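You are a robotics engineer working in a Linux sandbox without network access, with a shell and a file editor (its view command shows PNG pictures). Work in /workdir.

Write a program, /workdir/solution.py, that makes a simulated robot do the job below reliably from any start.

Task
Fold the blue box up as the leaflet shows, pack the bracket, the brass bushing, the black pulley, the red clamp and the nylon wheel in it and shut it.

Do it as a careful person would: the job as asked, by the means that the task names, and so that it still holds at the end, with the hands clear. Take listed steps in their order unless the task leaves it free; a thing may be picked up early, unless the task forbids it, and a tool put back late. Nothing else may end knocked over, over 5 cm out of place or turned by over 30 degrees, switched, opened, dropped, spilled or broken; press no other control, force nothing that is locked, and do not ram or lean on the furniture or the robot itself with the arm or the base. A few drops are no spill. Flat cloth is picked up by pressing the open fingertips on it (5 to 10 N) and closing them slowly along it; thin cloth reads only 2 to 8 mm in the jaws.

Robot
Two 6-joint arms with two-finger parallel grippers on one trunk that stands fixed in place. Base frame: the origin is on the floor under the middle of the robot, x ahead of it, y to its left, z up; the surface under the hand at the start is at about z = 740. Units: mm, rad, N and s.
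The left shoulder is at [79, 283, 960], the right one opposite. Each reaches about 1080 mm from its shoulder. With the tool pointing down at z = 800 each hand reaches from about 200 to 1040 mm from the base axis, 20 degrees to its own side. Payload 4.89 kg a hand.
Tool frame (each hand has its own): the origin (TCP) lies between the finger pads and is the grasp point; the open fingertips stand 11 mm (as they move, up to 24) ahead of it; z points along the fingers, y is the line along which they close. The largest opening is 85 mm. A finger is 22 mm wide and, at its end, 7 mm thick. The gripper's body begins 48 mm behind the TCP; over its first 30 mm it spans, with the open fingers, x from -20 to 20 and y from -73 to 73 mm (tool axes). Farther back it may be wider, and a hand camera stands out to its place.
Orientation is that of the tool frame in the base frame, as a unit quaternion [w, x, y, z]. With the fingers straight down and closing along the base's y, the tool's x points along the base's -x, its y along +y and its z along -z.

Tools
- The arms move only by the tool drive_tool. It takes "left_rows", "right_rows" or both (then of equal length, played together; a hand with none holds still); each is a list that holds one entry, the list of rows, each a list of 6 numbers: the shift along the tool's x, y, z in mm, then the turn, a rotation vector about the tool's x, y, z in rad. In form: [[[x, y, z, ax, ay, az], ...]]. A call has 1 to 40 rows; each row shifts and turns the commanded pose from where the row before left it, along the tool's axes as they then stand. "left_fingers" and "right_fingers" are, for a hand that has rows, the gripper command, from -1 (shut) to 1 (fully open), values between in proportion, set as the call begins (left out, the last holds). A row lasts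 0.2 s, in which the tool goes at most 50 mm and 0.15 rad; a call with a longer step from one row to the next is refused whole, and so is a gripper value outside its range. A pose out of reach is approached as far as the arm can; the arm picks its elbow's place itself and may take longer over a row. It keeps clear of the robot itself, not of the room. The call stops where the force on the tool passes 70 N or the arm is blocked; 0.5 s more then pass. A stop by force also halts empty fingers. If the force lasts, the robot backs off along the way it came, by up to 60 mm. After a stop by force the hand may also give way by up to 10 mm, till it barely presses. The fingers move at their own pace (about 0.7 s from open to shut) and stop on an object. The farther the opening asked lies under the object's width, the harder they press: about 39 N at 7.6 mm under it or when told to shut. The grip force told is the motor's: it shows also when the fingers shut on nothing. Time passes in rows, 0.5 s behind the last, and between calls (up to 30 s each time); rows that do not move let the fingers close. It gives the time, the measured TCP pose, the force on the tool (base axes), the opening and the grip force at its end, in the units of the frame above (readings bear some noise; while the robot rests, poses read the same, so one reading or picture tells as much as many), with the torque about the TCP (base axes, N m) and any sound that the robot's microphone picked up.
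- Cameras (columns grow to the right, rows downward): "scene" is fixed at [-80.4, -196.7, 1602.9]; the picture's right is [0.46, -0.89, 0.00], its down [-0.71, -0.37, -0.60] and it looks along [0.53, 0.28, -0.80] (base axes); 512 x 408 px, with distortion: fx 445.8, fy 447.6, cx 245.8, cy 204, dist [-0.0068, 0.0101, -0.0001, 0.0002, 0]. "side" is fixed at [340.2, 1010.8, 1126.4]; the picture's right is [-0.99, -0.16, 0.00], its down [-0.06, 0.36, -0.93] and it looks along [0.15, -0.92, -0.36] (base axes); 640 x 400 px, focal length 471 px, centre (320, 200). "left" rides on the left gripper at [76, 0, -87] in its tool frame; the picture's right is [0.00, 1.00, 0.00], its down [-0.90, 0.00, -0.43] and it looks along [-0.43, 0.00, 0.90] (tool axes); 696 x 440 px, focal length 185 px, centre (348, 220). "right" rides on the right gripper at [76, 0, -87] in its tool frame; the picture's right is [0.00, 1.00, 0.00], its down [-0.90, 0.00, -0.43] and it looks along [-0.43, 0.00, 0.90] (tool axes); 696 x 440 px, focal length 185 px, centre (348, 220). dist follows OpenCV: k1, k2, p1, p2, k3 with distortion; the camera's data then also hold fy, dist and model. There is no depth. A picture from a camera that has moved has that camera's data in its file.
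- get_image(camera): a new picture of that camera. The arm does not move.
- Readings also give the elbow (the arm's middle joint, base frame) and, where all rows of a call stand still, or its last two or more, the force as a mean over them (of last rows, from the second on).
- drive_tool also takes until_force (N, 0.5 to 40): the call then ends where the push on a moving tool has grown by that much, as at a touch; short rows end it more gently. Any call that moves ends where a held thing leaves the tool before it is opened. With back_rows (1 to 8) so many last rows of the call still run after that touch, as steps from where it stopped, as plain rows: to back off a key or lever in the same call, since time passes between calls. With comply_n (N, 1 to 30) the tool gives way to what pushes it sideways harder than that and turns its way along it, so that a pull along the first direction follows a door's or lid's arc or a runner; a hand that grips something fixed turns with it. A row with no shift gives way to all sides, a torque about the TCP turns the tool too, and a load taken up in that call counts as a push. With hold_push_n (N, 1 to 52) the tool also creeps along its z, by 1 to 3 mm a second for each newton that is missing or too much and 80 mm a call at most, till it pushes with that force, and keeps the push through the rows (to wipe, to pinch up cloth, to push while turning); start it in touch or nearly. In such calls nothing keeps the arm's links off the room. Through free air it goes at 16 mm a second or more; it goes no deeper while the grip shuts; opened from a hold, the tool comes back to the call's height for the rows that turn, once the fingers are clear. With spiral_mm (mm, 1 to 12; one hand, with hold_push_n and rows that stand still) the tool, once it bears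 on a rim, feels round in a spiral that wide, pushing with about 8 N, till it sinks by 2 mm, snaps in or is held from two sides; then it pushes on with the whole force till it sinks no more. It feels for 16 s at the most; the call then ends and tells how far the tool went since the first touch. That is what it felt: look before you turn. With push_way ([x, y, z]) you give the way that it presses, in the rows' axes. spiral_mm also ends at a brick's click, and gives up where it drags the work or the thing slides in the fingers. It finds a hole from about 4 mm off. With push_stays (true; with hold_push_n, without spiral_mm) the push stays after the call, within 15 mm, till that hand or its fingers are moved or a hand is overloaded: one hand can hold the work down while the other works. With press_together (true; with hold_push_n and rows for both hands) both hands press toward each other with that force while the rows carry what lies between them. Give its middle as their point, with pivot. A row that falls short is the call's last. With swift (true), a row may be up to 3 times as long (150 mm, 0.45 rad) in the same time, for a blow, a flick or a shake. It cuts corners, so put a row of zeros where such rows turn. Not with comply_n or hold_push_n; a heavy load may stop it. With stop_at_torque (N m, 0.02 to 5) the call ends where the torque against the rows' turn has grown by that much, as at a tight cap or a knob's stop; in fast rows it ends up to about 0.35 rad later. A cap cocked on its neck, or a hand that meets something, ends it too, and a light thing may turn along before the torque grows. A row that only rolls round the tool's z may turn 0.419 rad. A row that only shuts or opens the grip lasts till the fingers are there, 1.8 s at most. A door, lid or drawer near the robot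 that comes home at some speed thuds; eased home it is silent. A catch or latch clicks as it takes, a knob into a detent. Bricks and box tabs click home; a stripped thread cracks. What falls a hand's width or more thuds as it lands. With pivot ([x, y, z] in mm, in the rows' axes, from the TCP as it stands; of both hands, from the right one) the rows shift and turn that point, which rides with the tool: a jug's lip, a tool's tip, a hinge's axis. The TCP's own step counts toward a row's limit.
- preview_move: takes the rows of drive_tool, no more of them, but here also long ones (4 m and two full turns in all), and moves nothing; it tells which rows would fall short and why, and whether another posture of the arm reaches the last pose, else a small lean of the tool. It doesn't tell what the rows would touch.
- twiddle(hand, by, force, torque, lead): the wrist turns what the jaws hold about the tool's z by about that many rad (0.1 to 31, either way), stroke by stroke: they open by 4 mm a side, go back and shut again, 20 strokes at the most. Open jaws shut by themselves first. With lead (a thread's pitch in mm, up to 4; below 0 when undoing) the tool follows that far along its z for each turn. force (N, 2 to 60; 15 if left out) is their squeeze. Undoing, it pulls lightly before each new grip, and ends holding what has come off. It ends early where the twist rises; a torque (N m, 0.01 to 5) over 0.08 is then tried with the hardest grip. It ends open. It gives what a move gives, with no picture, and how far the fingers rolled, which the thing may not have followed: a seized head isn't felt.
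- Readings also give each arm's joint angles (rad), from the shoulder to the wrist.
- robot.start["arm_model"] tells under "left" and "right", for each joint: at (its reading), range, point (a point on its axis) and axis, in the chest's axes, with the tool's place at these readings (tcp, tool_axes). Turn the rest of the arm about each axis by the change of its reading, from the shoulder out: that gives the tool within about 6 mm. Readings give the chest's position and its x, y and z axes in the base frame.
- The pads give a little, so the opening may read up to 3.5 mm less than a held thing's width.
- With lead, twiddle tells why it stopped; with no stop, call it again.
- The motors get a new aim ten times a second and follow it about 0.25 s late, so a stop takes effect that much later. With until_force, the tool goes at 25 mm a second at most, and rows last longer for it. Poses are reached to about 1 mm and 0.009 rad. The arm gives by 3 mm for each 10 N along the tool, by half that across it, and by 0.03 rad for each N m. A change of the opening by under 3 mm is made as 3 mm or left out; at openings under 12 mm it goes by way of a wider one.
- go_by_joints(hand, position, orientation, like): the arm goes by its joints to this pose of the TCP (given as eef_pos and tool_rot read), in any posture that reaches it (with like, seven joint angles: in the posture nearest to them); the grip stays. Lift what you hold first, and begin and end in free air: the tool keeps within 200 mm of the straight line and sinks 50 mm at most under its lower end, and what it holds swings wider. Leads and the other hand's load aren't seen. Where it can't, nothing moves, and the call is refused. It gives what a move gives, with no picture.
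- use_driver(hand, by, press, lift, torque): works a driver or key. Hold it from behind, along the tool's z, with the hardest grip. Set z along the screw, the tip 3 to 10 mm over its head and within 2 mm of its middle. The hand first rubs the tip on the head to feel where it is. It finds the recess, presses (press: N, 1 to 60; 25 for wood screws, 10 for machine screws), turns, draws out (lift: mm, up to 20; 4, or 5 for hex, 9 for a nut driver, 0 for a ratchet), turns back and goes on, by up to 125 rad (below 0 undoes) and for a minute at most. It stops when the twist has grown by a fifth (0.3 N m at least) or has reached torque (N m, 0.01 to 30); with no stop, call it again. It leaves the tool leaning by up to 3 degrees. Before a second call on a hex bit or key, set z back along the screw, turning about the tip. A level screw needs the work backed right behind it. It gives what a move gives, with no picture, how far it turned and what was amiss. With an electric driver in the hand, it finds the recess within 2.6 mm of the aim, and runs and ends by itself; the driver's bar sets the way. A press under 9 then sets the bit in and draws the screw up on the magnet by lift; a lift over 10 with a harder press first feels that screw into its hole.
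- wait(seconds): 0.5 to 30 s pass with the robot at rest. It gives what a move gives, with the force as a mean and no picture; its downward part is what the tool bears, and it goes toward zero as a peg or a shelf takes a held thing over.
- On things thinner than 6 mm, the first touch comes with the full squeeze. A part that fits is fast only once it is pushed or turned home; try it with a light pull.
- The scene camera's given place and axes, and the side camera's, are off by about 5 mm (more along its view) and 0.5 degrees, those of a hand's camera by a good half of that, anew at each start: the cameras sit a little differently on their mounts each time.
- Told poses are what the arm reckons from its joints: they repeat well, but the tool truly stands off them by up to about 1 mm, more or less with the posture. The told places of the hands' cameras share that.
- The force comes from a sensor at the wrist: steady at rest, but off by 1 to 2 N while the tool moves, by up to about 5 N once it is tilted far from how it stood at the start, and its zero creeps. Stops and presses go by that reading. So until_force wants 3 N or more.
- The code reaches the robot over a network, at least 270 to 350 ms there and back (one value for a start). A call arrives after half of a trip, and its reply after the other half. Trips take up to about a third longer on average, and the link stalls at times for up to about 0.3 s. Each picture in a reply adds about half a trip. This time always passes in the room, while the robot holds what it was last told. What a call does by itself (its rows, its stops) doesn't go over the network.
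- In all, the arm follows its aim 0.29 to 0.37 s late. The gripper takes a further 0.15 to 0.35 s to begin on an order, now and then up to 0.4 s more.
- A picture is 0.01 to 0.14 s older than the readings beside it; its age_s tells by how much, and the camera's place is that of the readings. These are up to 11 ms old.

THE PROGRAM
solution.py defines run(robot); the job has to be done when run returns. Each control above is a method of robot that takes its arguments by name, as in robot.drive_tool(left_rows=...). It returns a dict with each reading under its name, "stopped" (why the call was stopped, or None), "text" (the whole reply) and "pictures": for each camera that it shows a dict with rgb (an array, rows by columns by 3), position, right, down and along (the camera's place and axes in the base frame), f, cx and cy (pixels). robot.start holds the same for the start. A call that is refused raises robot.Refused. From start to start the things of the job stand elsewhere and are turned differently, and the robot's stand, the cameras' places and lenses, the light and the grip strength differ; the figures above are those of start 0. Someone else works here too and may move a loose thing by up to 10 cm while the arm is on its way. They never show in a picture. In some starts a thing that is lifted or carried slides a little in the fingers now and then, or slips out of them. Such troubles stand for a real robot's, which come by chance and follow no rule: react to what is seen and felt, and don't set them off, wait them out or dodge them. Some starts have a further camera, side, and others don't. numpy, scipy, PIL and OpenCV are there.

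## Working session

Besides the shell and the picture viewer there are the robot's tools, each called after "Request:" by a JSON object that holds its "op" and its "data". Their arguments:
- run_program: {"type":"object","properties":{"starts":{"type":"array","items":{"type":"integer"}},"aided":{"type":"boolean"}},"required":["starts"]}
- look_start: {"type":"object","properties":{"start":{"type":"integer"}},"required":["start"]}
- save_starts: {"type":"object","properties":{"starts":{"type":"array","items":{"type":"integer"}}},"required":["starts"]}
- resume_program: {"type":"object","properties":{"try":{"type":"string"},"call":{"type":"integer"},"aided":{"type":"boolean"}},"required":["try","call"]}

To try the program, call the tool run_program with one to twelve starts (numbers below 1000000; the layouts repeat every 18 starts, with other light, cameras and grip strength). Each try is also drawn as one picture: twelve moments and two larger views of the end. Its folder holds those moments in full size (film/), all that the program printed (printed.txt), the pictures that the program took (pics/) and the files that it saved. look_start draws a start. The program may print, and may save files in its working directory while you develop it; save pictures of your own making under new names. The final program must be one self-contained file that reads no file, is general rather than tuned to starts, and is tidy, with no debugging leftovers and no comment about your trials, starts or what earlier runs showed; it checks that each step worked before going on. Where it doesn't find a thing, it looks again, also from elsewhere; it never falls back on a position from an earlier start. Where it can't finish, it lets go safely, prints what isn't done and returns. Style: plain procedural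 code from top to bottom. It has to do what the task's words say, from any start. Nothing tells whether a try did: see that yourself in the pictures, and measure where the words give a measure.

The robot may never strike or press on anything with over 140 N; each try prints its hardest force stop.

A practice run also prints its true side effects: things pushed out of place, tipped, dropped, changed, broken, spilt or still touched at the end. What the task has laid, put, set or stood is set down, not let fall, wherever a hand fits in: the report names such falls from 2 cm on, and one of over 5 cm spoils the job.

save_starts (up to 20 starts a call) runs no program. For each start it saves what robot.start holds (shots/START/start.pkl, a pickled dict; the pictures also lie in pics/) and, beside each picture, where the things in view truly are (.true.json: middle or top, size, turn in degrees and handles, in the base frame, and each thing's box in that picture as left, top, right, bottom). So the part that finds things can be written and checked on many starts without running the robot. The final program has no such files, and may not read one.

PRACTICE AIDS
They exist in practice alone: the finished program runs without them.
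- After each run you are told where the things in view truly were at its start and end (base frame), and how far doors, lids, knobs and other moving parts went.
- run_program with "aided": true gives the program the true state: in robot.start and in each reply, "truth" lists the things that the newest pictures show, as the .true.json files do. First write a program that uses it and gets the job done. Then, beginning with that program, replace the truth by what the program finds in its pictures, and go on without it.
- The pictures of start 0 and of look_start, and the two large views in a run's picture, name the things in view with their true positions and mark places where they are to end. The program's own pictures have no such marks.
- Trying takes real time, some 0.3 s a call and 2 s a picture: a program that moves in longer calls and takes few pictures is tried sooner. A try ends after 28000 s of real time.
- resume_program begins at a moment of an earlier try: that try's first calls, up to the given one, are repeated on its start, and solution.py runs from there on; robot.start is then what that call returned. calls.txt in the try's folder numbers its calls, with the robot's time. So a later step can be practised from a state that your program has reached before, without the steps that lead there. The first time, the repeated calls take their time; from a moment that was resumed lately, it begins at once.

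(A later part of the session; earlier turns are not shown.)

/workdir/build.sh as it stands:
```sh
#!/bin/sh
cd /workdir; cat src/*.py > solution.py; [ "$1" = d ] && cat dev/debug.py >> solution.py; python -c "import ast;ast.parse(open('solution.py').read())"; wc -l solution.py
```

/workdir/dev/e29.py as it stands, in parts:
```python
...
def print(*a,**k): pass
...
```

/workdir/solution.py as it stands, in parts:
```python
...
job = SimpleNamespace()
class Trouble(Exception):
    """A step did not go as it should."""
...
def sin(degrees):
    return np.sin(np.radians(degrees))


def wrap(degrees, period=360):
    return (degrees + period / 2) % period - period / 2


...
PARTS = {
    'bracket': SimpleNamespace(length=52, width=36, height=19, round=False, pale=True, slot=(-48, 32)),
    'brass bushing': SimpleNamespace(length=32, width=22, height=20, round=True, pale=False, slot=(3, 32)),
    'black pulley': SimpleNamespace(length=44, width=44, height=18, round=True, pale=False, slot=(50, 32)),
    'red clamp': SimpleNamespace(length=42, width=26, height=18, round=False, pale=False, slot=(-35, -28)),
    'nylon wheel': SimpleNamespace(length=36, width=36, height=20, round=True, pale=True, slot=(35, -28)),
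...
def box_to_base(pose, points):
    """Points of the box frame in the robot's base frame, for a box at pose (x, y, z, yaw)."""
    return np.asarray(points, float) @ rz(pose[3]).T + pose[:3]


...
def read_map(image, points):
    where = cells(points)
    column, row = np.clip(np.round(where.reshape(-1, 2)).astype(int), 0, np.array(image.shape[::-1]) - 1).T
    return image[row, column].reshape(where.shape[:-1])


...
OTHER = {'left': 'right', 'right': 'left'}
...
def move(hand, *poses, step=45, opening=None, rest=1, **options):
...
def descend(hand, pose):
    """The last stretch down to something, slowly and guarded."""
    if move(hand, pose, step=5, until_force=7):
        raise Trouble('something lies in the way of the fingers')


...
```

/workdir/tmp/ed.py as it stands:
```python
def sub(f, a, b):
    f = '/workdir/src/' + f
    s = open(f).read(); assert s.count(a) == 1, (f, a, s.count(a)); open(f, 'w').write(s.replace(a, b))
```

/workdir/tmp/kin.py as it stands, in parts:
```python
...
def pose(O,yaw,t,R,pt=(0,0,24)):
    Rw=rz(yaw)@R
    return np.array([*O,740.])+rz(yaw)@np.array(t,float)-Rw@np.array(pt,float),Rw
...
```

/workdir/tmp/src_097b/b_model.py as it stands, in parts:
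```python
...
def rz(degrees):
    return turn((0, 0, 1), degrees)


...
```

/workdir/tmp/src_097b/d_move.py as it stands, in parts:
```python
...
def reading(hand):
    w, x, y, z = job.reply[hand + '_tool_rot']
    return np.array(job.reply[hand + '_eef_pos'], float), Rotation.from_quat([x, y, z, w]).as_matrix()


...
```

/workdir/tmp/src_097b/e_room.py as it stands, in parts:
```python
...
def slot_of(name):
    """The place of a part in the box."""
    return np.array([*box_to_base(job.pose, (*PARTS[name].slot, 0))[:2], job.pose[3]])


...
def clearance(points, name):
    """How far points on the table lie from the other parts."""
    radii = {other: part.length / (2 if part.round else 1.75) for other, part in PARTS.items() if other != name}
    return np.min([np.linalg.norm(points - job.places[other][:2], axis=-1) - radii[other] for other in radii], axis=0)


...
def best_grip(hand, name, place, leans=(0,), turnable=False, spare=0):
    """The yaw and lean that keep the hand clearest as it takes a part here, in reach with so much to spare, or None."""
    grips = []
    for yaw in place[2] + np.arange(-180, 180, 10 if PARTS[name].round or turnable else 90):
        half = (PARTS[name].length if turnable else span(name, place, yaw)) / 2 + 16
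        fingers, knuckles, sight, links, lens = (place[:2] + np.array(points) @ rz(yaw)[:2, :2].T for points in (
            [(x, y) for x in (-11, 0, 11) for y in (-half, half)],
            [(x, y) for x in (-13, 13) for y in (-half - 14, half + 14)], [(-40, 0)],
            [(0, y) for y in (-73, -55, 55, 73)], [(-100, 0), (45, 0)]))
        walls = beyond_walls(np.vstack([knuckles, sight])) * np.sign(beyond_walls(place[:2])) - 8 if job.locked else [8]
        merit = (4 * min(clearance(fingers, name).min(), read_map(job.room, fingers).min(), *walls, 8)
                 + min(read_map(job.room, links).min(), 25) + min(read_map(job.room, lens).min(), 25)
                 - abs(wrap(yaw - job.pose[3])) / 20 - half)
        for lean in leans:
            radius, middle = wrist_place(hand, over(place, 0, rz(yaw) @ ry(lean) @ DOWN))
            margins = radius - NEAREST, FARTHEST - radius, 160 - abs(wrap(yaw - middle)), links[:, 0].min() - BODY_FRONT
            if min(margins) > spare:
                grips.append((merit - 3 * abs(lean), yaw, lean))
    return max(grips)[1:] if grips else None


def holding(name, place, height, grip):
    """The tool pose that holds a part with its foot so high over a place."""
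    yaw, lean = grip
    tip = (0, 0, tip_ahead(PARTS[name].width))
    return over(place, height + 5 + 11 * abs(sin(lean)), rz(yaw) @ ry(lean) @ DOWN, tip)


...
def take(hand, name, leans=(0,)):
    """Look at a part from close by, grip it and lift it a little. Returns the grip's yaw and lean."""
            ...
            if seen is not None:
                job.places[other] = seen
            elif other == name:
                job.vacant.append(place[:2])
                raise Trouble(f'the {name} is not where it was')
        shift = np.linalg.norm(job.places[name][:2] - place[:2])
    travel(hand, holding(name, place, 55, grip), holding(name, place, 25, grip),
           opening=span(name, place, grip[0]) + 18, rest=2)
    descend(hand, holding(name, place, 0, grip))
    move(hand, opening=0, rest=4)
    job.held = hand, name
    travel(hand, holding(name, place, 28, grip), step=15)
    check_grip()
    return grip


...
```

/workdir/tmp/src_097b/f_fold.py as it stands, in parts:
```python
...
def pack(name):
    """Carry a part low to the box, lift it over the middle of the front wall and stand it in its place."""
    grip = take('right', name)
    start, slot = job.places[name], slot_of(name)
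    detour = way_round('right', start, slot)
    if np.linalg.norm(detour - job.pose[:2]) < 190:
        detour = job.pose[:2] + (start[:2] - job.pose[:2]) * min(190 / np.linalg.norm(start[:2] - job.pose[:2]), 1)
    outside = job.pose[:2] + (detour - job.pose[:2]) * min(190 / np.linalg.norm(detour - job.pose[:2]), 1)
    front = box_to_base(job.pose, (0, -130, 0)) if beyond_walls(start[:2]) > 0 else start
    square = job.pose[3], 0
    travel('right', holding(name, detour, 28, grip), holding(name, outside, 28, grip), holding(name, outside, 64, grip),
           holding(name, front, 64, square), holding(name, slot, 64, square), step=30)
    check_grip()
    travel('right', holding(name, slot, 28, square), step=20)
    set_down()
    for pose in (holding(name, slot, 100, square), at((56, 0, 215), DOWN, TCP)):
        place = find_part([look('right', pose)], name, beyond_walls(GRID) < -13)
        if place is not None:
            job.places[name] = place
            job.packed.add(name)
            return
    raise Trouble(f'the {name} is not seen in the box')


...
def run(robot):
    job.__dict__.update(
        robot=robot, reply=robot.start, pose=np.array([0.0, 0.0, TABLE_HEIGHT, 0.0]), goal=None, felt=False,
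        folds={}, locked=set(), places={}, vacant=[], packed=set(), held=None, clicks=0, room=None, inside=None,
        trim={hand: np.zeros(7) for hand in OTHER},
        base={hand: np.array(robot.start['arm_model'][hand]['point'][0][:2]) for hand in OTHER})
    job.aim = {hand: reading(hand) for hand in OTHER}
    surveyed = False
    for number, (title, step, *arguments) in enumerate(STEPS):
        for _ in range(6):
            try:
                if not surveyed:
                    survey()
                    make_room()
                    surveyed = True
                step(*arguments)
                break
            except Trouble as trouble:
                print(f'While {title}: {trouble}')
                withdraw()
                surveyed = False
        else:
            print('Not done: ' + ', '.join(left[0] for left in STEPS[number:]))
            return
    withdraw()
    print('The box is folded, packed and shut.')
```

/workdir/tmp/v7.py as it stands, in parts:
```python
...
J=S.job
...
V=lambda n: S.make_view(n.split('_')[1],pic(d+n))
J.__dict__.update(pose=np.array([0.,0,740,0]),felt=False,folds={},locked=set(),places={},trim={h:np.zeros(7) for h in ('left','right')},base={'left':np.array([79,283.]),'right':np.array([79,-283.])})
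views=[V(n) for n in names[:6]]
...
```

```bash
cd /workdir && python - <<'E'
import sys; sys.path.insert(0,'tmp')
from ed import sub
sub('e_room.py',"""        merit = (4 * min(clearance(fingers, name).min(), read_map(job.room, fingers).min(), *walls, 8)
                 + min(read_map(job.room, links).min(), 25) + min(read_map(job.room, lens).min(), 25)
                 - abs(wrap(yaw - job.pose[3])) / 20 - half)
""","""        blocked = sum(np.linalg.norm(place[:2] - spot) < 15 and abs(sin(yaw - way)) < 0.4 for spot, way in job.blocked)
        merit = (4 * min(clearance(fingers, name).min() - 6, read_map(job.room, fingers).min(), *walls, 8)
                 + min(read_map(job.room, links).min(), 25) + min(read_map(job.room, lens).min(), 25)
                 - abs(wrap(yaw - job.pose[3])) / 20 - half - 60 * blocked)
""")
sub('e_room.py',"""    descend(hand, holding(name, place, 0, grip))
""","""    if move(hand, holding(name, place, 0, grip), step=5, until_force=7):
        job.blocked.append((place[:2], grip[0]))
        raise Trouble(f'the fingers do not get down beside the {name}')
""")
sub('f_fold.py','''    grip = take('right', name)
    start, slot = job.places[name], slot_of(name)
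''','''    slot = slot_of(name)
    off = job.places[name] - slot
    if np.linalg.norm(off[:2]) < 6 and (PARTS[name].round or abs(sin(off[2])) < 0.2):
        job.packed.add(name)
        return
    grip = take('right', name)
    start = job.places[name]
''')
sub('f_fold.py','''    """Carry a part low to the box, lift it over the middle of the front wall and stand it in its place."""
''','''    """Carry a part low to the box, lift it over the middle of the front wall and stand it in its place.

    A part that the survey has found in its place already is left there."""
''')
sub('f_fold.py',"""        folds={}, locked=set(), places={}, vacant=[], packed=set(), held=None, clicks=0, room=None, inside=None,
        trim={hand: np.zeros(7) for hand in OTHER},
""","""        folds={}, locked=set(), places={}, vacant=[], blocked=[], packed=set(), held=None, clicks=0,
        room=None, inside=None, trim={hand: np.zeros(7) for hand in OTHER},
""")
E
./build.sh && awk 'length>120' solution.py; python -m pyflakes solution.py 2>&1 | head
sed -i "s/places={},trim/places={},blocked=[],trim/; s/np.array(\[79,283.\])/np.array([60,420.])/; s/np.array(\[79,-283.\])/np.array([60,-420.])/" tmp/v7.py
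cat >> tmp/v7.py <<'E'
print('grid of places in the box')
for y in (28,32,36,40):
    print(y,[float(S.best_grip('right','brass bushing',np.array([*S.box_to_base(J.pose,(x,y,0))[:2],0]))[0]) for x in (-1,3,7)])
p=np.array([443,102,0.])
for k in range(5):
    g=S.best_grip('right','brass bushing',p); print(g); J.blocked.append((p[:2],g[0]))
E
python tmp/v7.py | grep -v "^  fit" | tail -18; python tmp/v4.py
```

```text
1315 solution.py
python3.13: No module named pyflakes
327 [443.   98.5   0. ]
329 [441.5 100.5   0. ]
{'bracket': array([399.75938283, 124.30375276, -27.        ]), 'brass bushing': array([442.5, 100. ,   0. ]), 'black pulley': array([ 654. , -169.5,    0. ]), 'red clamp': array([ 499.5, -209.5,  -66. ]), 'nylon wheel': array([ 506.5, -339. ,    0. ])}
(np.float64(-30.0), 0)
(np.float64(-30.0), 0)
(np.int64(-30), 0)
(np.int64(-30), 0)
(np.int64(-30), 0)
grid of places in the box
28 [-30.0, -30.0, -30.0]
32 [-30.0, -30.0, -30.0]
36 [-30.0, -30.0, 10.0]
40 [10.0, 10.0, 20.0]
(np.float64(-30.0), 0)
(np.float64(0.0), 0)
(np.float64(-60.0), 0)
(np.float64(-30.0), 0)
(np.float64(0.0), 0)
2016 bracket 0.71/0.33  bushing 0.81/0.40  pulley 0.79/0.32  clamp 0.85/0.00  wheel 0.70/0.49  
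2017 bracket 0.76/0.15  bushing 0.82/0.00  pulley 0.82/0.32  clamp 0.82/0.00  wheel 0.73/0.26  
2018 bracket 0.71/0.17  bushing 0.80/0.42  pulley 0.83/0.30  clamp 0.85/0.00  wheel 0.74/0.23  
2019 bracket 0.71/0.19  bushing 0.81/0.00  pulley 0.80/0.09  clamp 0.84/0.00  wheel 0.72/0.32  
2020 bracket 0.76/0.19  bushing 0.81/0.00  pulley 0.78/0.35  clamp 0.84/0.00  wheel 0.75/0.25  
2021 bracket 0.76/0.32  bushing 0.81/0.00  pulley 0.83/0.31  clamp 0.83/0.00  wheel 0.73/0.30  
2022 bracket 0.69/0.17  bushing 0.80/0.00  pulley 0.83/0.10  clamp 0.83/0.00  wheel 0.74/0.22  
2023 bracket 0.71/0.17  bushing 0.81/0.00  pulley 0.84/0.16  clamp 0.84/0.00  wheel 0.74/0.16  
2024 bracket 0.73/0.29  bushing 0.78/0.05  pulley 0.80/0.21  clamp 0.83/0.00  wheel 0.70/0.21  
2025 bracket 0.73/0.16  bushing 0.81/0.00  pulley 0.84/0.11  clamp 0.82/0.00  wheel 0.72/0.23  
2026 bracket 0.68/0.00  bushing 0.82/0.00  pulley 0.81/0.35  clamp 0.82/0.00  wheel 0.74/0.20  
2027 bracket 0.72/0.17  bushing 0.83/0.06  pulley 0.83/0.22  clamp 0.81/0.00  wheel 0.73/0.19  
2028 bracket 0.69/0.19  bushing 0.81/0.00  pulley 0.82/0.28  clamp 0.85/0.00  wheel 0.74/0.28  
2029 bracket 0.73/0.17  bushing 0.81/0.00  pulley 0.84/0.28  clamp 0.83/0.00  wheel 0.73/0.15  
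2030 bracket 0.71/0.15  bushing 0.81/0.00  pulley 0.83/0.10  clamp 0.84/0.00  wheel 0.73/0.22  
2031 bracket 0.75/0.18  bushing 0.82/0.00  pulley 0.83/0.35  clamp 0.82/0.00  wheel 0.74/0.20  
2032 bracket 0.68/0.17  bushing 0.80/0.00  pulley 0.82/0.29  clamp 0.83/0.00  wheel 0.71/0.20  
2033 bracket 0.75/0.20  bushing 0.81/0.00  pulley 0.81/0.30  clamp 0.85/0.00  wheel 0.74/0.27  
```

```bash
cd /workdir && cat tmp/mk.sh && cat > tmp/x60.py <<'E'

# forced faults: the first check after each setting down fails; every other part is first set down 10 mm off
_seen = set(); _off = {}
_pack, _slot, _find = pack, slot_of, find_part
def _p(name):
    global slot_of, find_part
    if name in _seen: return _pack(name)
    _seen.add(name)
    if name in ('brass bushing', 'red clamp', 'nylon wheel') and job.robot.start['left_eef_pos'][0] % 2 < 9:
        slot_of = lambda n: _slot(n) + [*(rz(job.pose[3]) @ ((-4, 9, 0) if n == 'brass bushing' else (8, -8, 0)))[:2], 0]
    find_part = lambda v, n, r: None if job.held is None and _down[0] else _find(v, n, r)
    _down[0] = False
    try: _pack(name)
    finally: slot_of, find_part = _slot, _find
_down = [False]; _sd = set_down
def set_down():
    _sd(); _down[0] = True
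STEPS = [(s[0], _p, *s[2:]) if s[0].startswith('packing') else s for s in STEPS]
E
tmp/mk.sh tmp/x60.py
```

```text
#!/bin/sh
cd /workdir; cat src/*.py dev/debug.py dev/probe.py $1 > solution.py
```

Request:
{"op": "run_program", "data": {"starts": [401,408], "aided": true}}

```text
start 401: the program ran to its end; ended at 1432 s after 545 calls; force stops 0; side effects: none; picture: runs/098_start401/film.png
truly, at the start (base frame, mm): blue box middle [419.0, 66.0, 741.0], turned -21.0 degrees; bracket middle [596.0, -117.0, 749.0], turned -3.0 degrees; blue box inside top [420.0, 68.0, 743.0], turned -21.0 degrees; brass bushing middle [340.0, -178.0, 750.0], turned 10.0 degrees; black pulley middle [590.0, -31.0, 749.0], turned 64.0 degrees; red clamp middle [502.0, -207.0, 749.0], turned 112.0 degrees; nylon wheel middle [509.0, -340.0, 750.0], turned 2.0 degrees; blue box right back ear middle [567.0, 128.0, 741.0], turned to 0.0 degrees (shut 90.0, open 0.0); blue box back wall middle [459.0, 170.0, 741.0], turned to -0.0 degrees (shut 90.0, open 0.0); blue box right lid wing middle [597.0, 234.0, 741.0], turned to 0.0 degrees (shut 90.0, open 0.0); blue box lid middle [497.0, 269.0, 741.0], turned to 0.0 degrees (shut 90.0, open 0.0); blue box right side middle [528.0, 25.0, 741.0], turned to 0.0 degrees (shut 90.0, open 0.0); box leaflet middle [789.0, 138.0, 873.0], turned -100.0 degrees; blue box left back ear middle [351.0, 211.0, 741.0], turned to 0.0 degrees (shut 90.0, open 0.0); blue box left lid wing middle [400.0, 310.0, 741.0], turned to 0.0 degrees (shut 90.0, open 0.0); blue box lid flap middle [534.0, 364.0, 741.0], turned to 0.0 degrees (shut 90.0, open 0.0)
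truly, at the end (base frame, mm): blue box middle [425.0, 70.0, 741.0], turned -27.0 degrees; bracket middle [396.0, 120.0, 752.0], turned -34.0 degrees; blue box inside top [426.0, 72.0, 743.0], turned -27.0 degrees; brass bushing middle [438.0, 95.0, 753.0], turned -25.0 degrees; black pulley middle [482.0, 75.0, 752.0], turned 70.0 degrees; red clamp middle [377.0, 59.0, 752.0], turned -117.0 degrees; nylon wheel middle [441.0, 28.0, 753.0], turned 69.0 degrees; black thumb nut middle [520.0, 528.0, 754.0], turned -90.0 degrees; bronze half nut middle [568.0, 528.0, 761.0], turned -90.0 degrees; black thumb nut middle [520.0, 588.0, 754.0], turned -90.0 degrees; bronze half nut middle [568.0, 588.0, 761.0], turned -90.0 degrees; green work shirt middle [585.0, -644.0, 781.0], its own corners (two of the hem, then the upper outer ends) [[449.0, -600.0, 742.0], [585.0, -626.0, 741.0], [499.0, -720.0, 743.0], [515.0, -565.0, 741.0]], the middle of its top edge [724.0, -653.0, 749.0], 13% lying open; wing lock screw middle [568.0, 648.0, 766.0], turned -90.0 degrees; brass thumb nut middle [520.0, 648.0, 754.0], turned -90.0 degrees; short lead screw middle [618.0, 618.0, 763.0], turned 180.0 degrees; long lead screw middle [664.0, 618.0, 763.0], turned 180.0 degrees
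truly, parts that move: blue box right back ear turns from 90 (shut) to 0 (open) degrees: 0 at the start, -45.8 to 161 on the way, 92 at the end; blue box back wall turns from 90 (shut) to 0 (open) degrees: -0 at the start, -0.1 to 90.6 on the way, 87.7 at the end; blue box right lid wing turns from 90 (shut) to 0 (open) degrees: 0 at the start, 0 to 160.2 on the way, 94.8 at the end; blue box lid turns from 90 (shut) to 0 (open) degrees: 0 at the start, -1.4 to 93.7 on the way, 93.7 at the end; blue box right side turns from 90 (shut) to 0 (open) degrees: 0 at the start, 0 to 151 on the way, 90.6 at the end; blue box left back ear turns from 90 (shut) to 0 (open) degrees: 0 at the start, -52.4 to 160.8 on the way, 92 at the end; blue box left lid wing turns from 90 (shut) to 0 (open) degrees: 0 at the start, 0 to 161.2 on the way, 95.4 at the end; blue box lid flap turns from 90 (shut) to 0 (open) degrees: 0 at the start, -0.9 to 122.4 on the way, 86.1 at the end
While packing the bracket: the bracket is not seen in the box
While packing the brass bushing: the brass bushing is not seen in the box
While packing the black pulley: the black pulley is not seen in the box
While packing the red clamp: the red clamp is not seen in the box
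While packing the nylon wheel: the nylon wheel is not seen in the box
While packing the nylon wheel: the fingers do not get down beside the nylon wheel
While packing the nylon wheel: the fingers do not get down beside the nylon wheel
While packing the nylon wheel: the fingers do not get down beside the nylon wheel
The box is folded, packed and shut.

start 408: the program ran to its end; ended at 1578 s after 588 calls; force stops 0; side effects: none; picture: runs/098_start408/film.png
truly, at the start (base frame, mm): blue box middle [494.0, 215.0, 741.0], turned -32.0 degrees; bracket middle [442.0, -41.0, 749.0], turned -5.0 degrees; blue box inside top [495.0, 216.0, 743.0], turned -32.0 degrees; brass bushing middle [639.0, -48.0, 750.0], turned 17.0 degrees; black pulley middle [518.0, -153.0, 749.0], turned 36.0 degrees; red clamp middle [362.0, -99.0, 749.0], turned -172.0 degrees; nylon wheel middle [643.0, 31.0, 750.0], turned 7.0 degrees; blue box right lid wing middle [700.0, 347.0, 741.0], turned to 0.0 degrees (shut 90.0, open 0.0); blue box right back ear middle [651.0, 248.0, 741.0], turned to 0.0 degrees (shut 90.0, open 0.0); blue box lid middle [608.0, 400.0, 741.0], turned to 0.0 degrees (shut 90.0, open 0.0); blue box back wall middle [552.0, 309.0, 741.0], turned to -0.0 degrees (shut 90.0, open 0.0); box leaflet middle [852.0, 208.0, 873.0], turned -88.0 degrees; blue box lid flap middle [661.0, 486.0, 741.0], turned to 0.0 degrees (shut 90.0, open 0.0); blue box right side middle [593.0, 154.0, 741.0], turned to 0.0 degrees (shut 90.0, open 0.0); blue box left lid wing middle [519.0, 458.0, 741.0], turned to 0.0 degrees (shut 90.0, open 0.0); blue box left back ear middle [453.0, 370.0, 741.0], turned to 0.0 degrees (shut 90.0, open 0.0)
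truly, at the end (base frame, mm): blue box middle [484.0, 159.0, 741.0], turned -16.0 degrees; bracket middle [445.0, 205.0, 752.0], turned -20.0 degrees; blue box inside top [484.0, 160.0, 743.0], turned -16.0 degrees; brass bushing middle [493.0, 189.0, 753.0], turned -25.0 degrees; black pulley middle [539.0, 176.0, 752.0], turned 40.0 degrees; red clamp middle [442.0, 141.0, 752.0], turned -106.0 degrees; nylon wheel middle [507.0, 120.0, 753.0], turned -45.0 degrees; green work shirt middle [635.0, -494.0, 781.0], its own corners (two of the hem, then the upper outer ends) [[499.0, -450.0, 742.0], [635.0, -476.0, 741.0], [549.0, -571.0, 743.0], [565.0, -415.0, 741.0]], the middle of its top edge [774.0, -503.0, 749.0], 13% lying open; black thumb nut middle [570.0, 678.0, 754.0], turned -90.0 degrees; bronze half nut middle [618.0, 678.0, 761.0], turned -90.0 degrees; blue box left back ear middle [446.0, 256.0, 766.0], turned to 90.7 degrees (shut 90.0, open 0.0); blue box back wall middle [508.0, 243.0, 766.0], turned to 87.4 degrees (shut 90.0, open 0.0); black thumb nut middle [570.0, 738.0, 754.0], turned -90.0 degrees; bronze half nut middle [618.0, 738.0, 761.0], turned -90.0 degrees; blue box right back ear middle [568.0, 221.0, 766.0], turned to 90.5 degrees (shut 90.0, open 0.0); blue box lid middle [486.0, 166.0, 792.0], turned to 91.4 degrees (shut 90.0, open 0.0)
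truly, parts that move: blue box right lid wing turns from 90 (shut) to 0 (open) degrees: 0 at the start, 0 to 161.8 on the way, 95.8 at the end; blue box right back ear turns from 90 (shut) to 0 (open) degrees: 0 at the start, -39.7 to 159.5 on the way, 90.5 at the end; blue box lid turns from 90 (shut) to 0 (open) degrees: 0 at the start, -1.4 to 91.4 on the way, 91.4 at the end; blue box back wall turns from 90 (shut) to 0 (open) degrees: -0 at the start, -0 to 90.5 on the way, 87.4 at the end; blue box lid flap turns from 90 (shut) to 0 (open) degrees: 0 at the start, -1.1 to 127 on the way, 88 at the end; blue box right side turns from 90 (shut) to 0 (open) degrees: 0 at the start, 0 to 149.5 on the way, 90 at the end; blue box left lid wing turns from 90 (shut) to 0 (open) degrees: 0 at the start, 0 to 158.6 on the way, 93.7 at the end; blue box left back ear turns from 90 (shut) to 0 (open) degrees: 0 at the start, -52.1 to 159 on the way, 90.7 at the end
While locking the front wall: the inner wall is caught on an ear
While packing the bracket: the bracket is not seen in the box
While packing the brass bushing: the brass bushing is not seen in the box
While packing the black pulley: the black pulley is not seen in the box
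While packing the red clamp: the red clamp is not seen in the box
While packing the nylon wheel: the nylon wheel is not seen in the box
While packing the nylon wheel: the fingers do not get down beside the nylon wheel
While packing the nylon wheel: the fingers do not get down beside the nylon wheel
While packing the nylon wheel: the fingers do not get down beside the nylon wheel
The box is folded, packed and shut.
```

```bash
cd /workdir && for s in 401 408; do echo == $s; grep -n -E "take|set_down" runs/098_start$s/log.txt | tail -32 | cut -c1-190; done
```

```text
== 401
437:#408 1097s pack>take R [ 259.8 -332.5    7.5] F [ 0.6  1.2 -0.4] w 54.0   
438:#409 1100s pack>take R [ 259.8 -332.5    4.9] F [ 0.2  1.1 -0.3] w 36.0   
439:#410 1101s pack>take R [ 260.  -332.6   32.9] F [ 0.7  1.6 -0.8] w 36.0   
440:== take right nylon wheel [ 508.5 -340.     0. ]
443:#413 1111s pack>set_down>set_down R [ 42.4 -36.    9.6] F [0.3 2.5 0.1] w 36.0 stopped in row 8 (right hand): the force on the tool changed by as much as was asked; the commanded pose no
444:#414 1113s pack>set_down>set_down R [ 42.4 -36.   11.5] F [0.6 2.2 0.6] w 47.6   
445:#415 1115s pack>set_down>set_down>rise R [ 42.2 -36.1 102.3] F [ 0.3  1.2 -0.7] w 48.0   
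469:#438 1168s pack>take>look R [ 42.7 -34.8  71.1] F [ 0.4  1.3 -0.5] w 84.8   
470:#439 PIC right pack>take>look
471:#440 1171s pack>take R [ 42.7 -34.6  32.4] F [-0.   1.2 -0.5] w 54.0   
472:#441 1173s pack>take R [ 42.8 -34.1  11.1] F [ 0.7  2.  -0.1] w 54.0 stopped in row 6 (right hand): the force on the tool changed by as much as was asked; the commanded pose now lies on 
473:== take right nylon wheel [446.5  22.    0. ]
493:#460 1222s pack>take>look R [ 41.9 -35.1  72.2] F [ 0.3  0.9 -0.1] w 84.8   
494:#461 PIC right pack>take>look
495:#462 1226s pack>take R [ 43.4 -34.7  33.1] F [ 0.   1.3 -0.3] w 54.0   
496:#463 1228s pack>take R [ 43.1 -33.8  12.9] F [0.1 1.8 0.4] w 54.0 stopped in row 6 (right hand): the force on the tool changed by as much as was asked; the commanded pose now lies on the
497:== take right nylon wheel [447.5  21.5   0. ]
517:#482 1277s pack>take>look R [ 42.6 -35.4  71.4] F [ 0.1  0.8 -0.4] w 84.8   
518:#483 PIC right pack>take>look
519:#484 1279s pack>take R [ 43.4 -34.5  31.9] F [ 0.7  1.1 -0.6] w 54.0   
520:#485 1281s pack>take R [ 43.6 -33.9  10.3] F [0.3 1.7 0.6] w 54.0 stopped in row 6 (right hand): the force on the tool changed by as much as was asked; the commanded pose now lies on the
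521:== take right nylon wheel [446.5  21.    0. ]
541:#504 1331s pack>take>look R [ 43.4 -35.8  71.7] F [ 0.1  0.5 -0.5] w 84.8   
542:#505 PIC right pack>take>look
543:#506 1334s pack>take R [ 43.3 -34.6  32.6] F [ 0.7  0.4 -0.6] w 54.0   
544:#507 1336s pack>take R [ 43.5 -34.5   7.9] F [ 0.9  0.7 -0.1] w 54.0   
545:#508 1339s pack>take R [ 43.5 -34.4   5.5] F [0.1 1.1 0.3] w 35.6   
546:#509 1340s pack>take R [ 43.4 -34.8  33.3] F [ 0.4  0.9 -1. ] w 35.6   
547:== take right nylon wheel [446.   20.5   0. ]
550:#512 1348s pack>set_down>set_down R [ 35.8 -27.6   5.2] F [0.7 1.1 0. ] w 35.6 stopped in row 9 (right hand): the force on the tool changed by as much as was asked; the commanded pose no
551:#513 1351s pack>set_down>set_down R [ 35.8 -27.6   6.9] F [ 0.7  1.6 -0.4] w 47.6   
552:#514 1352s pack>set_down>set_down>rise R [ 35.8 -27.7 102.9] F [ 0.2  0.9 -1.1] w 47.6   
== 408
483:#451 1240s pack>take R [188.6 -79.5   7.9] F [-0.4 -0.2  0.4] w 54.1   
484:#452 1243s pack>take R [188.5 -79.2   5.5] F [-0.4 -0.1  0. ] w 35.9   
485:#453 1244s pack>take R [188.3 -79.2  32.9] F [-0.4 -0.2 -0.6] w 35.9   
486:== take right nylon wheel [643.  32.   0.]
489:#456 1253s pack>set_down>set_down R [ 42.9 -36.2   8.5] F [-0.3 -0.6  0.6] w 35.9 stopped in row 9 (right hand): the force on the tool changed by as much as was asked; the commanded pose
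490:#457 1255s pack>set_down>set_down R [ 43.  -36.2  10.3] F [-0.3  0.2  1.2] w 47.6   
491:#458 1257s pack>set_down>set_down>rise R [ 42.8 -36.5 102.9] F [-0.4  0.2 -0.7] w 47.6   
515:#481 1311s pack>take>look R [ 43.  -34.7  72.4] F [-0.1 -0.  -0.1] w 85.3   
516:#482 PIC right pack>take>look
517:#483 1314s pack>take R [ 44.8 -35.5  33.5] F [-0.2 -0.1  0. ] w 54.3   
518:#484 1316s pack>take R [ 45.  -35.6  10.9] F [-0.3  0.   0.8] w 54.3 stopped in row 6 (right hand): the force on the tool changed by as much as was asked; the commanded pose now lies on 
519:== take right nylon wheel [517.  112.5   0. ]
539:#503 1366s pack>take>look R [ 43.4 -33.9  71.8] F [-0.4 -0.5  0.2] w 85.3   
540:#504 PIC right pack>take>look
541:#505 1369s pack>take R [ 43.8 -33.7  33. ] F [-0.3 -0.3 -0.1] w 54.3   
542:#506 1371s pack>take R [ 43.9 -33.7  12.7] F [0.1 0.1 0.9] w 54.3 stopped in row 6 (right hand): the force on the tool changed by as much as was asked; the commanded pose now lies on the
543:== take right nylon wheel [516.5 113.5   0. ]
563:#525 1421s pack>take>look R [ 44.3 -33.   71.2] F [-0.4 -0.2  0.3] w 85.3   
564:#526 PIC right pack>take>look
565:#527 1424s pack>take R [ 44.4 -32.9  32.5] F [-0.1 -0.3  0.2] w 54.3   
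566:#528 1426s pack>take R [ 44.5 -32.6  10.7] F [-0.2  0.1  0.6] w 54.3 stopped in row 6 (right hand): the force on the tool changed by as much as was asked; the commanded pose now lies on 
567:== take right nylon wheel [516.5 114.    0. ]
587:#547 1477s pack>take>look R [ 43.3 -33.9  71.4] F [-0.1 -0.4  0.3] w 85.3   
588:#548 PIC right pack>take>look
589:#549 1480s pack>take R [ 44.6 -32.7  32.6] F [-0.5 -0.   0.1] w 54.3   
590:#550 1482s pack>take R [ 44.8 -32.8   7.5] F [-0.2 -0.7  0.1] w 54.3   
591:#551 1484s pack>take R [ 44.9 -32.3   6.2] F [-0.6 -1.1  3. ] w 35.9   
592:#552 1486s pack>take R [ 45.2 -32.2  32. ] F [-0.2 -0.3 -1.1] w 35.9   
593:== take right nylon wheel [517.  114.5   0. ]
596:#555 1494s pack>set_down>set_down R [ 35.4 -27.7   6.2] F [-0.4 -0.1  1.2] w 35.9 stopped in row 9 (right hand): the force on the tool changed by as much as was asked; the commanded pose
597:#556 1496s pack>set_down>set_down R [ 35.3 -27.6   8. ] F [-0.6  0.2  0.9] w 47.6   
598:#557 1498s pack>set_down>set_down>rise R [ 34.8 -28.3 102.4] F [-0.6 -0.3 -0.4] w 48.1   
```

```bash
cd /workdir && python - <<'E'
import sys; sys.path.insert(0,'tmp')
from ed import sub
sub('e_room.py',"""    if move(hand, holding(name, place, 0, grip), step=5, until_force=7):
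        job.blocked""","""    low = holding(name, place, 0, grip)
    if move(hand, low, step=5, until_force=7) and reading(hand)[0][2] > low[0][2] + 6.5:
        job.blocked""")
E
./build.sh; for s in 408 401; do echo == $s; awk '/STEP 3/,/STEP 5/' runs/098_start$s/log.txt | grep -v -E "survey|park" | cut -c1-170; done
```

```text
1316 solution.py
== 408
== STEP 3 turning in the front ears after call 95
#96 269s fold_ears>hold L [ 0.8 53.9 32.7] F [ 1.5  0.4 -0.6] w 0.0   
#97 271s fold_ears>hold>descend L [ 0.3 54.4 10.3] F [ 1.6  0.8 -0.7] w 0.0   
#98 274s fold_ears>hold>press L [ 0.8 54.4  7.9] F [-3.8 -2.6 24.4] w 0.0   
#99 278s fold_ears>swing_ear R [143.8 -96.7  66.8] F [-0.2 -0.6  0.4] w 0.0   
#100 281s fold_ears>swing_ear>descend R [143.4 -97.2  10.9] F [-0.3  0.2  0.2] w 0.0   
#101 290s fold_ears>swing_ear R [ 64.1 -57.3  16. ] F [-0.8 -0.1  0.1] w 0.0   
#103 296s fold_ears>swing_ear R [  52.6 -108.    78. ] F [-0.3  0.3 -0.6] w 0.0   
#104 300s fold_ears>swing_ear R [109.5 -39.6  80.5] F [ 0.   0.2 -0.6] w 0.0   
#105 301s fold_ears>swing_ear>rise R [108.8 -39.7 130. ] F [-0.1 -0.  -0.8] w 0.0   
#106 304s fold_ears>swing_ear R [-144.2  -97.5   65.6] F [-0.1  0.1  0.2] w 0.0   
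#107 307s fold_ears>swing_ear>descend R [-143.9  -97.2   10.5] F [ 0.  -0.1  0.3] w 0.0   
#108 316s fold_ears>swing_ear R [-64.6 -56.4  16. ] F [ 0.8 -0.3  0.3] w 0.0   
#110 322s fold_ears>swing_ear R [ -52.7 -107.8   78.6] F [-0.5 -0.3 -0.2] w 0.0   
#111 325s fold_ears>swing_ear R [-109.7  -40.    80.6] F [-0.  -0.2 -0.4] w 0.0   
#112 327s fold_ears>swing_ear>rise R [-110.   -40.1  130.6] F [ 0.1  0.  -0.6] w 0.0   
#115 337s fold_ears>inspect>look R [ 55.9   0.4 204.5] F [-0.4 -0.  -0.2] w 85.3   
#116 PIC right fold_ears>inspect>look
== inspect right right front ear left front ear [94.0, 96.0] [481.3 168.2 739.6 -15.7] err [0.3 0.2 0.3] true lbe=-27 rbe=-19 ls=91 rs=89 rfe=88 lfe=88
== STEP 4 locking the front wall after call 116
#118 348s lock_front_wall>roll_front_wall>hold L [ 0.1 64.7 33.9] F [ 1.3  0.8 -0.3] w 0.0   
#119 350s lock_front_wall>roll_front_wall>hold>descend L [-0.1 64.7 12. ] F [ 1.5  0.7 -0.6] w 0.0   
#120 352s lock_front_wall>roll_front_wall>hold>press L [ 0.1 64.8  7.9] F [-6.2 -4.  39.4] w 0.0   
#121 357s lock_front_wall>roll_front_wall>find_table R [   0.5 -207.8   31.1] F [-0.1  0.1  0.4] w 85.3   
#122 360s lock_front_wall>roll_front_wall>find_table>descend R [  -0.1 -209.2    3.6] F [-0.3 -0.4  0.3] w 85.3   
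#123 362s lock_front_wall>roll_front_wall>find_table>press R [  -0.2 -209.2    0.1] F [0.9 0.1 4.6] w 85.3   
#124 365s lock_front_wall>roll_front_wall R [  -0.4 -191.    33.3] F [ -0.6 -11.1   3.4] w 85.3   
#125 367s lock_front_wall>roll_front_wall R [  -0.4 -206.7    0.3] F [-0.1 -0.1  0.3] w 85.3   
#126 371s lock_front_wall>roll_front_wall R [  -0.6 -115.4   98.6] F [ 0.6 -2.5  2.7] w 85.5   
#127 374s lock_front_wall>roll_front_wall R [ -0.6 -97.4  73.6] F [ 0.7 -1.3  3. ] w 85.3   
#128 378s lock_front_wall>roll_front_wall R [ -0.4 -72.4  55.6] F [ 0.3 -5.  11.3] w 85.5   
#129 381s lock_front_wall>roll_front_wall R [ -0.8 -47.3  49.9] F [ 0.1 -0.6  4.2] w 85.5 stopped in row 10 (right hand): the force on the tool changed by as much as was 
#130 383s withdraw>rise R [ -0.6 -46.7 212.7] F [-0.4  0.2 -0.6] w 85.3   
#131 385s withdraw>rise L [ -0.2 175.9 186.2] F [ 1.5  0.5 -0.9] w 0.0   
== STEP 4 locking the front wall after call 147
#148 437s lock_front_wall>roll_front_wall>hold L [-0.3 64.5 33.7] F [ 1.6  0.6 -0.2] w 0.0   
#149 440s lock_front_wall>roll_front_wall>hold>descend L [ 0.1 65.1 11.4] F [ 1.   0.8 -0.7] w 0.0   
#150 442s lock_front_wall>roll_front_wall>hold>press L [ 0.4 64.8  8. ] F [-6.3 -3.8 39.8] w 0.0   
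#151 447s lock_front_wall>roll_front_wall R [   0.5 -171.8   30.7] F [-0.2  0.   0.3] w 85.3   
#152 451s lock_front_wall>roll_front_wall R [  1.  -96.8  72.5] F [-0.6 -0.8 -0.2] w 85.3   
#153 455s lock_front_wall>roll_front_wall R [  1.1 -70.8  53.6] F [ 1.3 -0.4  2.5] w 85.3   
#154 459s lock_front_wall>roll_front_wall R [  0.8 -45.   25.5] F [0.  1.7 5.2] w 85.3   
#155 461s lock_front_wall>roll_front_wall>press L [ 1.2 65.5  7.8] F [-6.3 -3.9 48.3] w 0.0   
#156 464s lock_front_wall>roll_front_wall R [  0.8 -46.2   7.1] F [-1.6  3.8  0.7] w 85.3   
#157 467s lock_front_wall>roll_front_wall>press R [  0.8 -52.8   7.7] F [ 0.7 10.8 -1.3] w 85.3   
#158 469s lock_front_wall>roll_front_wall>press R [  0.9 -53.4   8. ] F [-0.4 14.  -2.2] w 85.3   
#159 472s lock_front_wall>roll_front_wall>press R [  0.7 -57.9   8.6] F [ 2.3 17.3 -0.1] w 85.5   
#160 474s lock_front_wall>roll_front_wall>press R [  0.8 -62.1   8.9] F [ 0.4 18.  -1. ] w 85.3   
#161 476s lock_front_wall>roll_front_wall>press R [  0.6 -70.1   9. ] F [ 0.9 27.  -3.3] w 85.3   
#162 479s lock_front_wall>roll_front_wall R [  1.5 -52.1  97.2] F [-0.  -0.2 -0.8] w 85.3   
#163 481s lock_front_wall>roll_front_wall>inspect>rise R [  0.8 -40.4 143.2] F [ 0.1  0.  -0.6] w 85.3   
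#166 492s lock_front_wall>roll_front_wall>inspect>look R [ 55.6  -0.2 204.5] F [-0.2  0.3 -0.5] w 85.3   
#167 PIC right lock_front_wall>roll_front_wall>inspect>look
== inspect right front wall [90.0] [485.2 170.8 739.6 -16.3] err [ 0.2 -0.2 -0.3] true lbe=-27 rbe=-19 ls=90 rs=90 rfe=90 fw=90 wt=80 iw=99 lfe=90
#168 497s lock_front_wall R [ -0.7 -82.8  59.1] F [-0.5 -0.3  0.7] w 0.0   
#169 499s lock_front_wall>press R [ -0.5 -82.6  52.9] F [-1.5 -1.3  7.7] w 0.0  click, click 
#170 502s lock_front_wall>press R [ -0.5 -81.6  51.5] F [-3.9 -3.4 29.9] w 0.0   
#171 503s lock_front_wall>rise R [ -0.8 -83.3  97.5] F [-0.5 -0.  -0.4] w 0.0   
#172 504s lock_front_wall>inspect>rise R [ -0.6 -83.  129.4] F [0.2 0.2 0.2] w 0.0   
#173 508s lock_front_wall>inspect>look R [ 56.6   0.4 203.8] F [-0.4 -0.1 -0.2] w 85.3   
#174 PIC right lock_front_wall>inspect>look
== inspect right front wall left side right side [88.0, 92.0, 90.0] [485.4 171.  739.6 -16.3] err [ 0.4  0.  -0.3] true lbe=-27 rbe=-19 ls=90 rs=90 rfe=90 fw=89 wt=91 iw=
== STEP 5 turning in the back ears after call 174
== 401
== STEP 3 turning in the front ears after call 94
#95 263s fold_ears>hold L [ 0.9 54.6 32.6] F [-1.2 -0.6 -0.2] w 0.0   
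#96 266s fold_ears>hold>descend L [ 0.7 54.6 11.1] F [-1.3 -1.   0. ] w 0.0   
#97 268s fold_ears>hold>press L [ 0.4 54.4  8.1] F [-5.8 -3.2 25.5] w 0.0   
#98 272s fold_ears>swing_ear R [143.4 -98.2  65.9] F [-0.2  0.4  0.4] w 0.0   
#99 275s fold_ears>swing_ear>descend R [143.6 -97.3  11.1] F [-0.3  0.2  0.5] w 0.0   
#100 284s fold_ears>swing_ear R [ 64.5 -57.2  16.1] F [-0.8 -0.2  0.6] w 0.0   
#102 290s fold_ears>swing_ear R [  52.7 -108.9   78.8] F [-0.3 -0.1 -0.5] w 0.0   
#103 293s fold_ears>swing_ear R [109.  -39.5  79.3] F [0.1 0.5 0.2] w 0.0   
#104 295s fold_ears>swing_ear>rise R [108.6 -39.8 130.5] F [-0.1  0.2  0.3] w 0.0   
#105 297s fold_ears>swing_ear R [-143.9  -97.    64.5] F [-0.  -0.1  0.3] w 0.0   
#106 301s fold_ears>swing_ear>descend R [-143.7  -95.8    9.6] F [-0.5  0.3  0.4] w 0.0   
#107 309s fold_ears>swing_ear R [-64.9 -56.7  15.4] F [ 0.3 -0.5 -0.2] w 0.0   
#109 315s fold_ears>swing_ear R [ -53.2 -107.5   77.5] F [-0.1  0.2  0.3] w 0.0   
#110 319s fold_ears>swing_ear R [-109.8  -39.3   79.9] F [ 0.3  0.4 -0.1] w 0.0   
#111 320s fold_ears>swing_ear>rise R [-109.5  -39.2  130.2] F [-0.1  0.5 -0.2] w 0.0   
#114 330s fold_ears>inspect>look R [ 55.7   1.1 203.3] F [-0.2  0.4  0.2] w 85.2   
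#115 PIC right fold_ears>inspect>look
== inspect right right front ear left front ear [95.0, 91.0] [425.7  81.1 739.7 -26.5] err [-0.3 -0.9 -0.5] true rbe=-22 rs=90 rfe=89 lbe=-28 ls=91 lfe=88
== STEP 4 locking the front wall after call 115
#117 341s lock_front_wall>roll_front_wall>hold L [ 0.2 65.5 32.4] F [-1.  -1.1  0.2] w 0.0   
#118 343s lock_front_wall>roll_front_wall>hold>descend L [ 0.5 66.  10. ] F [-1.4 -0.7 -0.1] w 0.0   
#119 345s lock_front_wall>roll_front_wall>hold>press L [ 0.8 65.9  8. ] F [-8.5 -5.2 38.1] w 0.0   
#120 349s lock_front_wall>roll_front_wall>find_table R [  -0.4 -209.1   30.8] F [0.4 0.2 0.5] w 85.2   
#121 352s lock_front_wall>roll_front_wall>find_table>descend R [   0.1 -209.1    3.7] F [0.3 0.4 0.1] w 85.2   
#122 354s lock_front_wall>roll_front_wall>find_table>press R [   0.1 -209.1   -0. ] F [ 1.3 -0.3  4.7] w 85.2   
#123 357s lock_front_wall>roll_front_wall R [  -0.1 -190.6   33.3] F [ -0.6 -12.2   4.2] w 85.2   
#124 359s lock_front_wall>roll_front_wall R [   0.1 -206.4    1. ] F [0.5 0.5 0.5] w 85.2   
#125 363s lock_front_wall>roll_front_wall R [   0.3 -114.8   98.7] F [ 1.1 -2.5  3. ] w 85.2   
#126 365s lock_front_wall>roll_front_wall R [  0.1 -97.9  72.2] F [ 0.  -1.9  1.9] w 85.2   
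#127 370s lock_front_wall>roll_front_wall R [  0.3 -71.5  54.2] F [-0.6 -1.7  5.9] w 85.2   
#128 373s lock_front_wall>roll_front_wall R [ -0.  -45.2  24.7] F [0.9 2.2 5. ] w 85.6   
#129 376s lock_front_wall>roll_front_wall>press L [ 2.1 67.7  7.7] F [-6.4 -1.2 51.4] w 0.0   
#130 379s lock_front_wall>roll_front_wall R [  0.1 -46.2   7.1] F [-0.2  3.5  1.4] w 85.2   
#131 381s lock_front_wall>roll_front_wall>press R [  0.2 -50.8   7.3] F [-0.3 13.9 -1.8] w 85.2   
#132 384s lock_front_wall>roll_front_wall>press R [  0.3 -53.    7.3] F [ 0.7 20.  -0.8] w 85.2   
#133 386s lock_front_wall>roll_front_wall>press R [  0.4 -65.5   8.8] F [ 1.  16.   1.4] w 85.6   
#134 388s lock_front_wall>roll_front_wall>press R [  0.8 -68.7   8.7] F [-1.  28.4 -0.9] w 85.6   
#135 392s lock_front_wall>roll_front_wall R [  0.8 -51.3  95.7] F [ 0.7  0.2 -0.6] w 85.2   
#136 394s lock_front_wall>roll_front_wall>inspect>rise R [  0.9 -38.3 143.2] F [ 0.7  0.1 -0.4] w 85.2   
#139 405s lock_front_wall>roll_front_wall>inspect>look R [ 56.1   0.4 204.2] F [ 0.3 -0.1  0.1] w 85.2   
#140 PIC right lock_front_wall>roll_front_wall>inspect>look
== inspect right front wall [90.0] [428.2  81.1 739.7 -26.6] err [ 0.2 -0.9  0.4] true rbe=-22 rs=91 rfe=90 fw=90 wt=79 iw=100 lbe=-28 ls=91 lfe=90
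#141 410s lock_front_wall R [ -0.6 -82.8  59.6] F [ 0.  -0.2  0.4] w 0.0   
#142 412s lock_front_wall>press R [ -0.8 -82.6  52.7] F [-0.3 -1.2  8.3] w 0.0  click, click 
#143 415s lock_front_wall>press R [ -0.8 -81.8  51.5] F [-2.7 -2.2 27.5] w 0.0   
#144 416s lock_front_wall>rise R [ -0.3 -82.8  98.8] F [ 0.3 -0.3 -0.1] w 0.0   
#145 418s lock_front_wall>inspect>rise R [ -0.5 -83.  129.6] F [ 0.5 -0.1  0. ] w 0.0   
#146 421s lock_front_wall>inspect>look R [ 56.2  -0.1 203.3] F [ 0.  -0.2  0. ] w 85.2   
#147 PIC right lock_front_wall>inspect>look
== inspect right front wall left side right side [89.0, 92.0, 93.0] [428.3  81.2 739.7 -26.6] err [ 0.3 -0.8  0.4] true rbe=-22 rs=91 rfe=90 fw=89 wt=90 iw=89 lbe=-28 ls=
== STEP 5 turning in the back ears after call 147
```

```bash
cd /workdir && ./build.sh && awk 'length>120' solution.py; cp solution.py tmp/solution_099.py; rm -rf tmp/src_099; cp -r src tmp/src_099
```

```text
1316 solution.py
```

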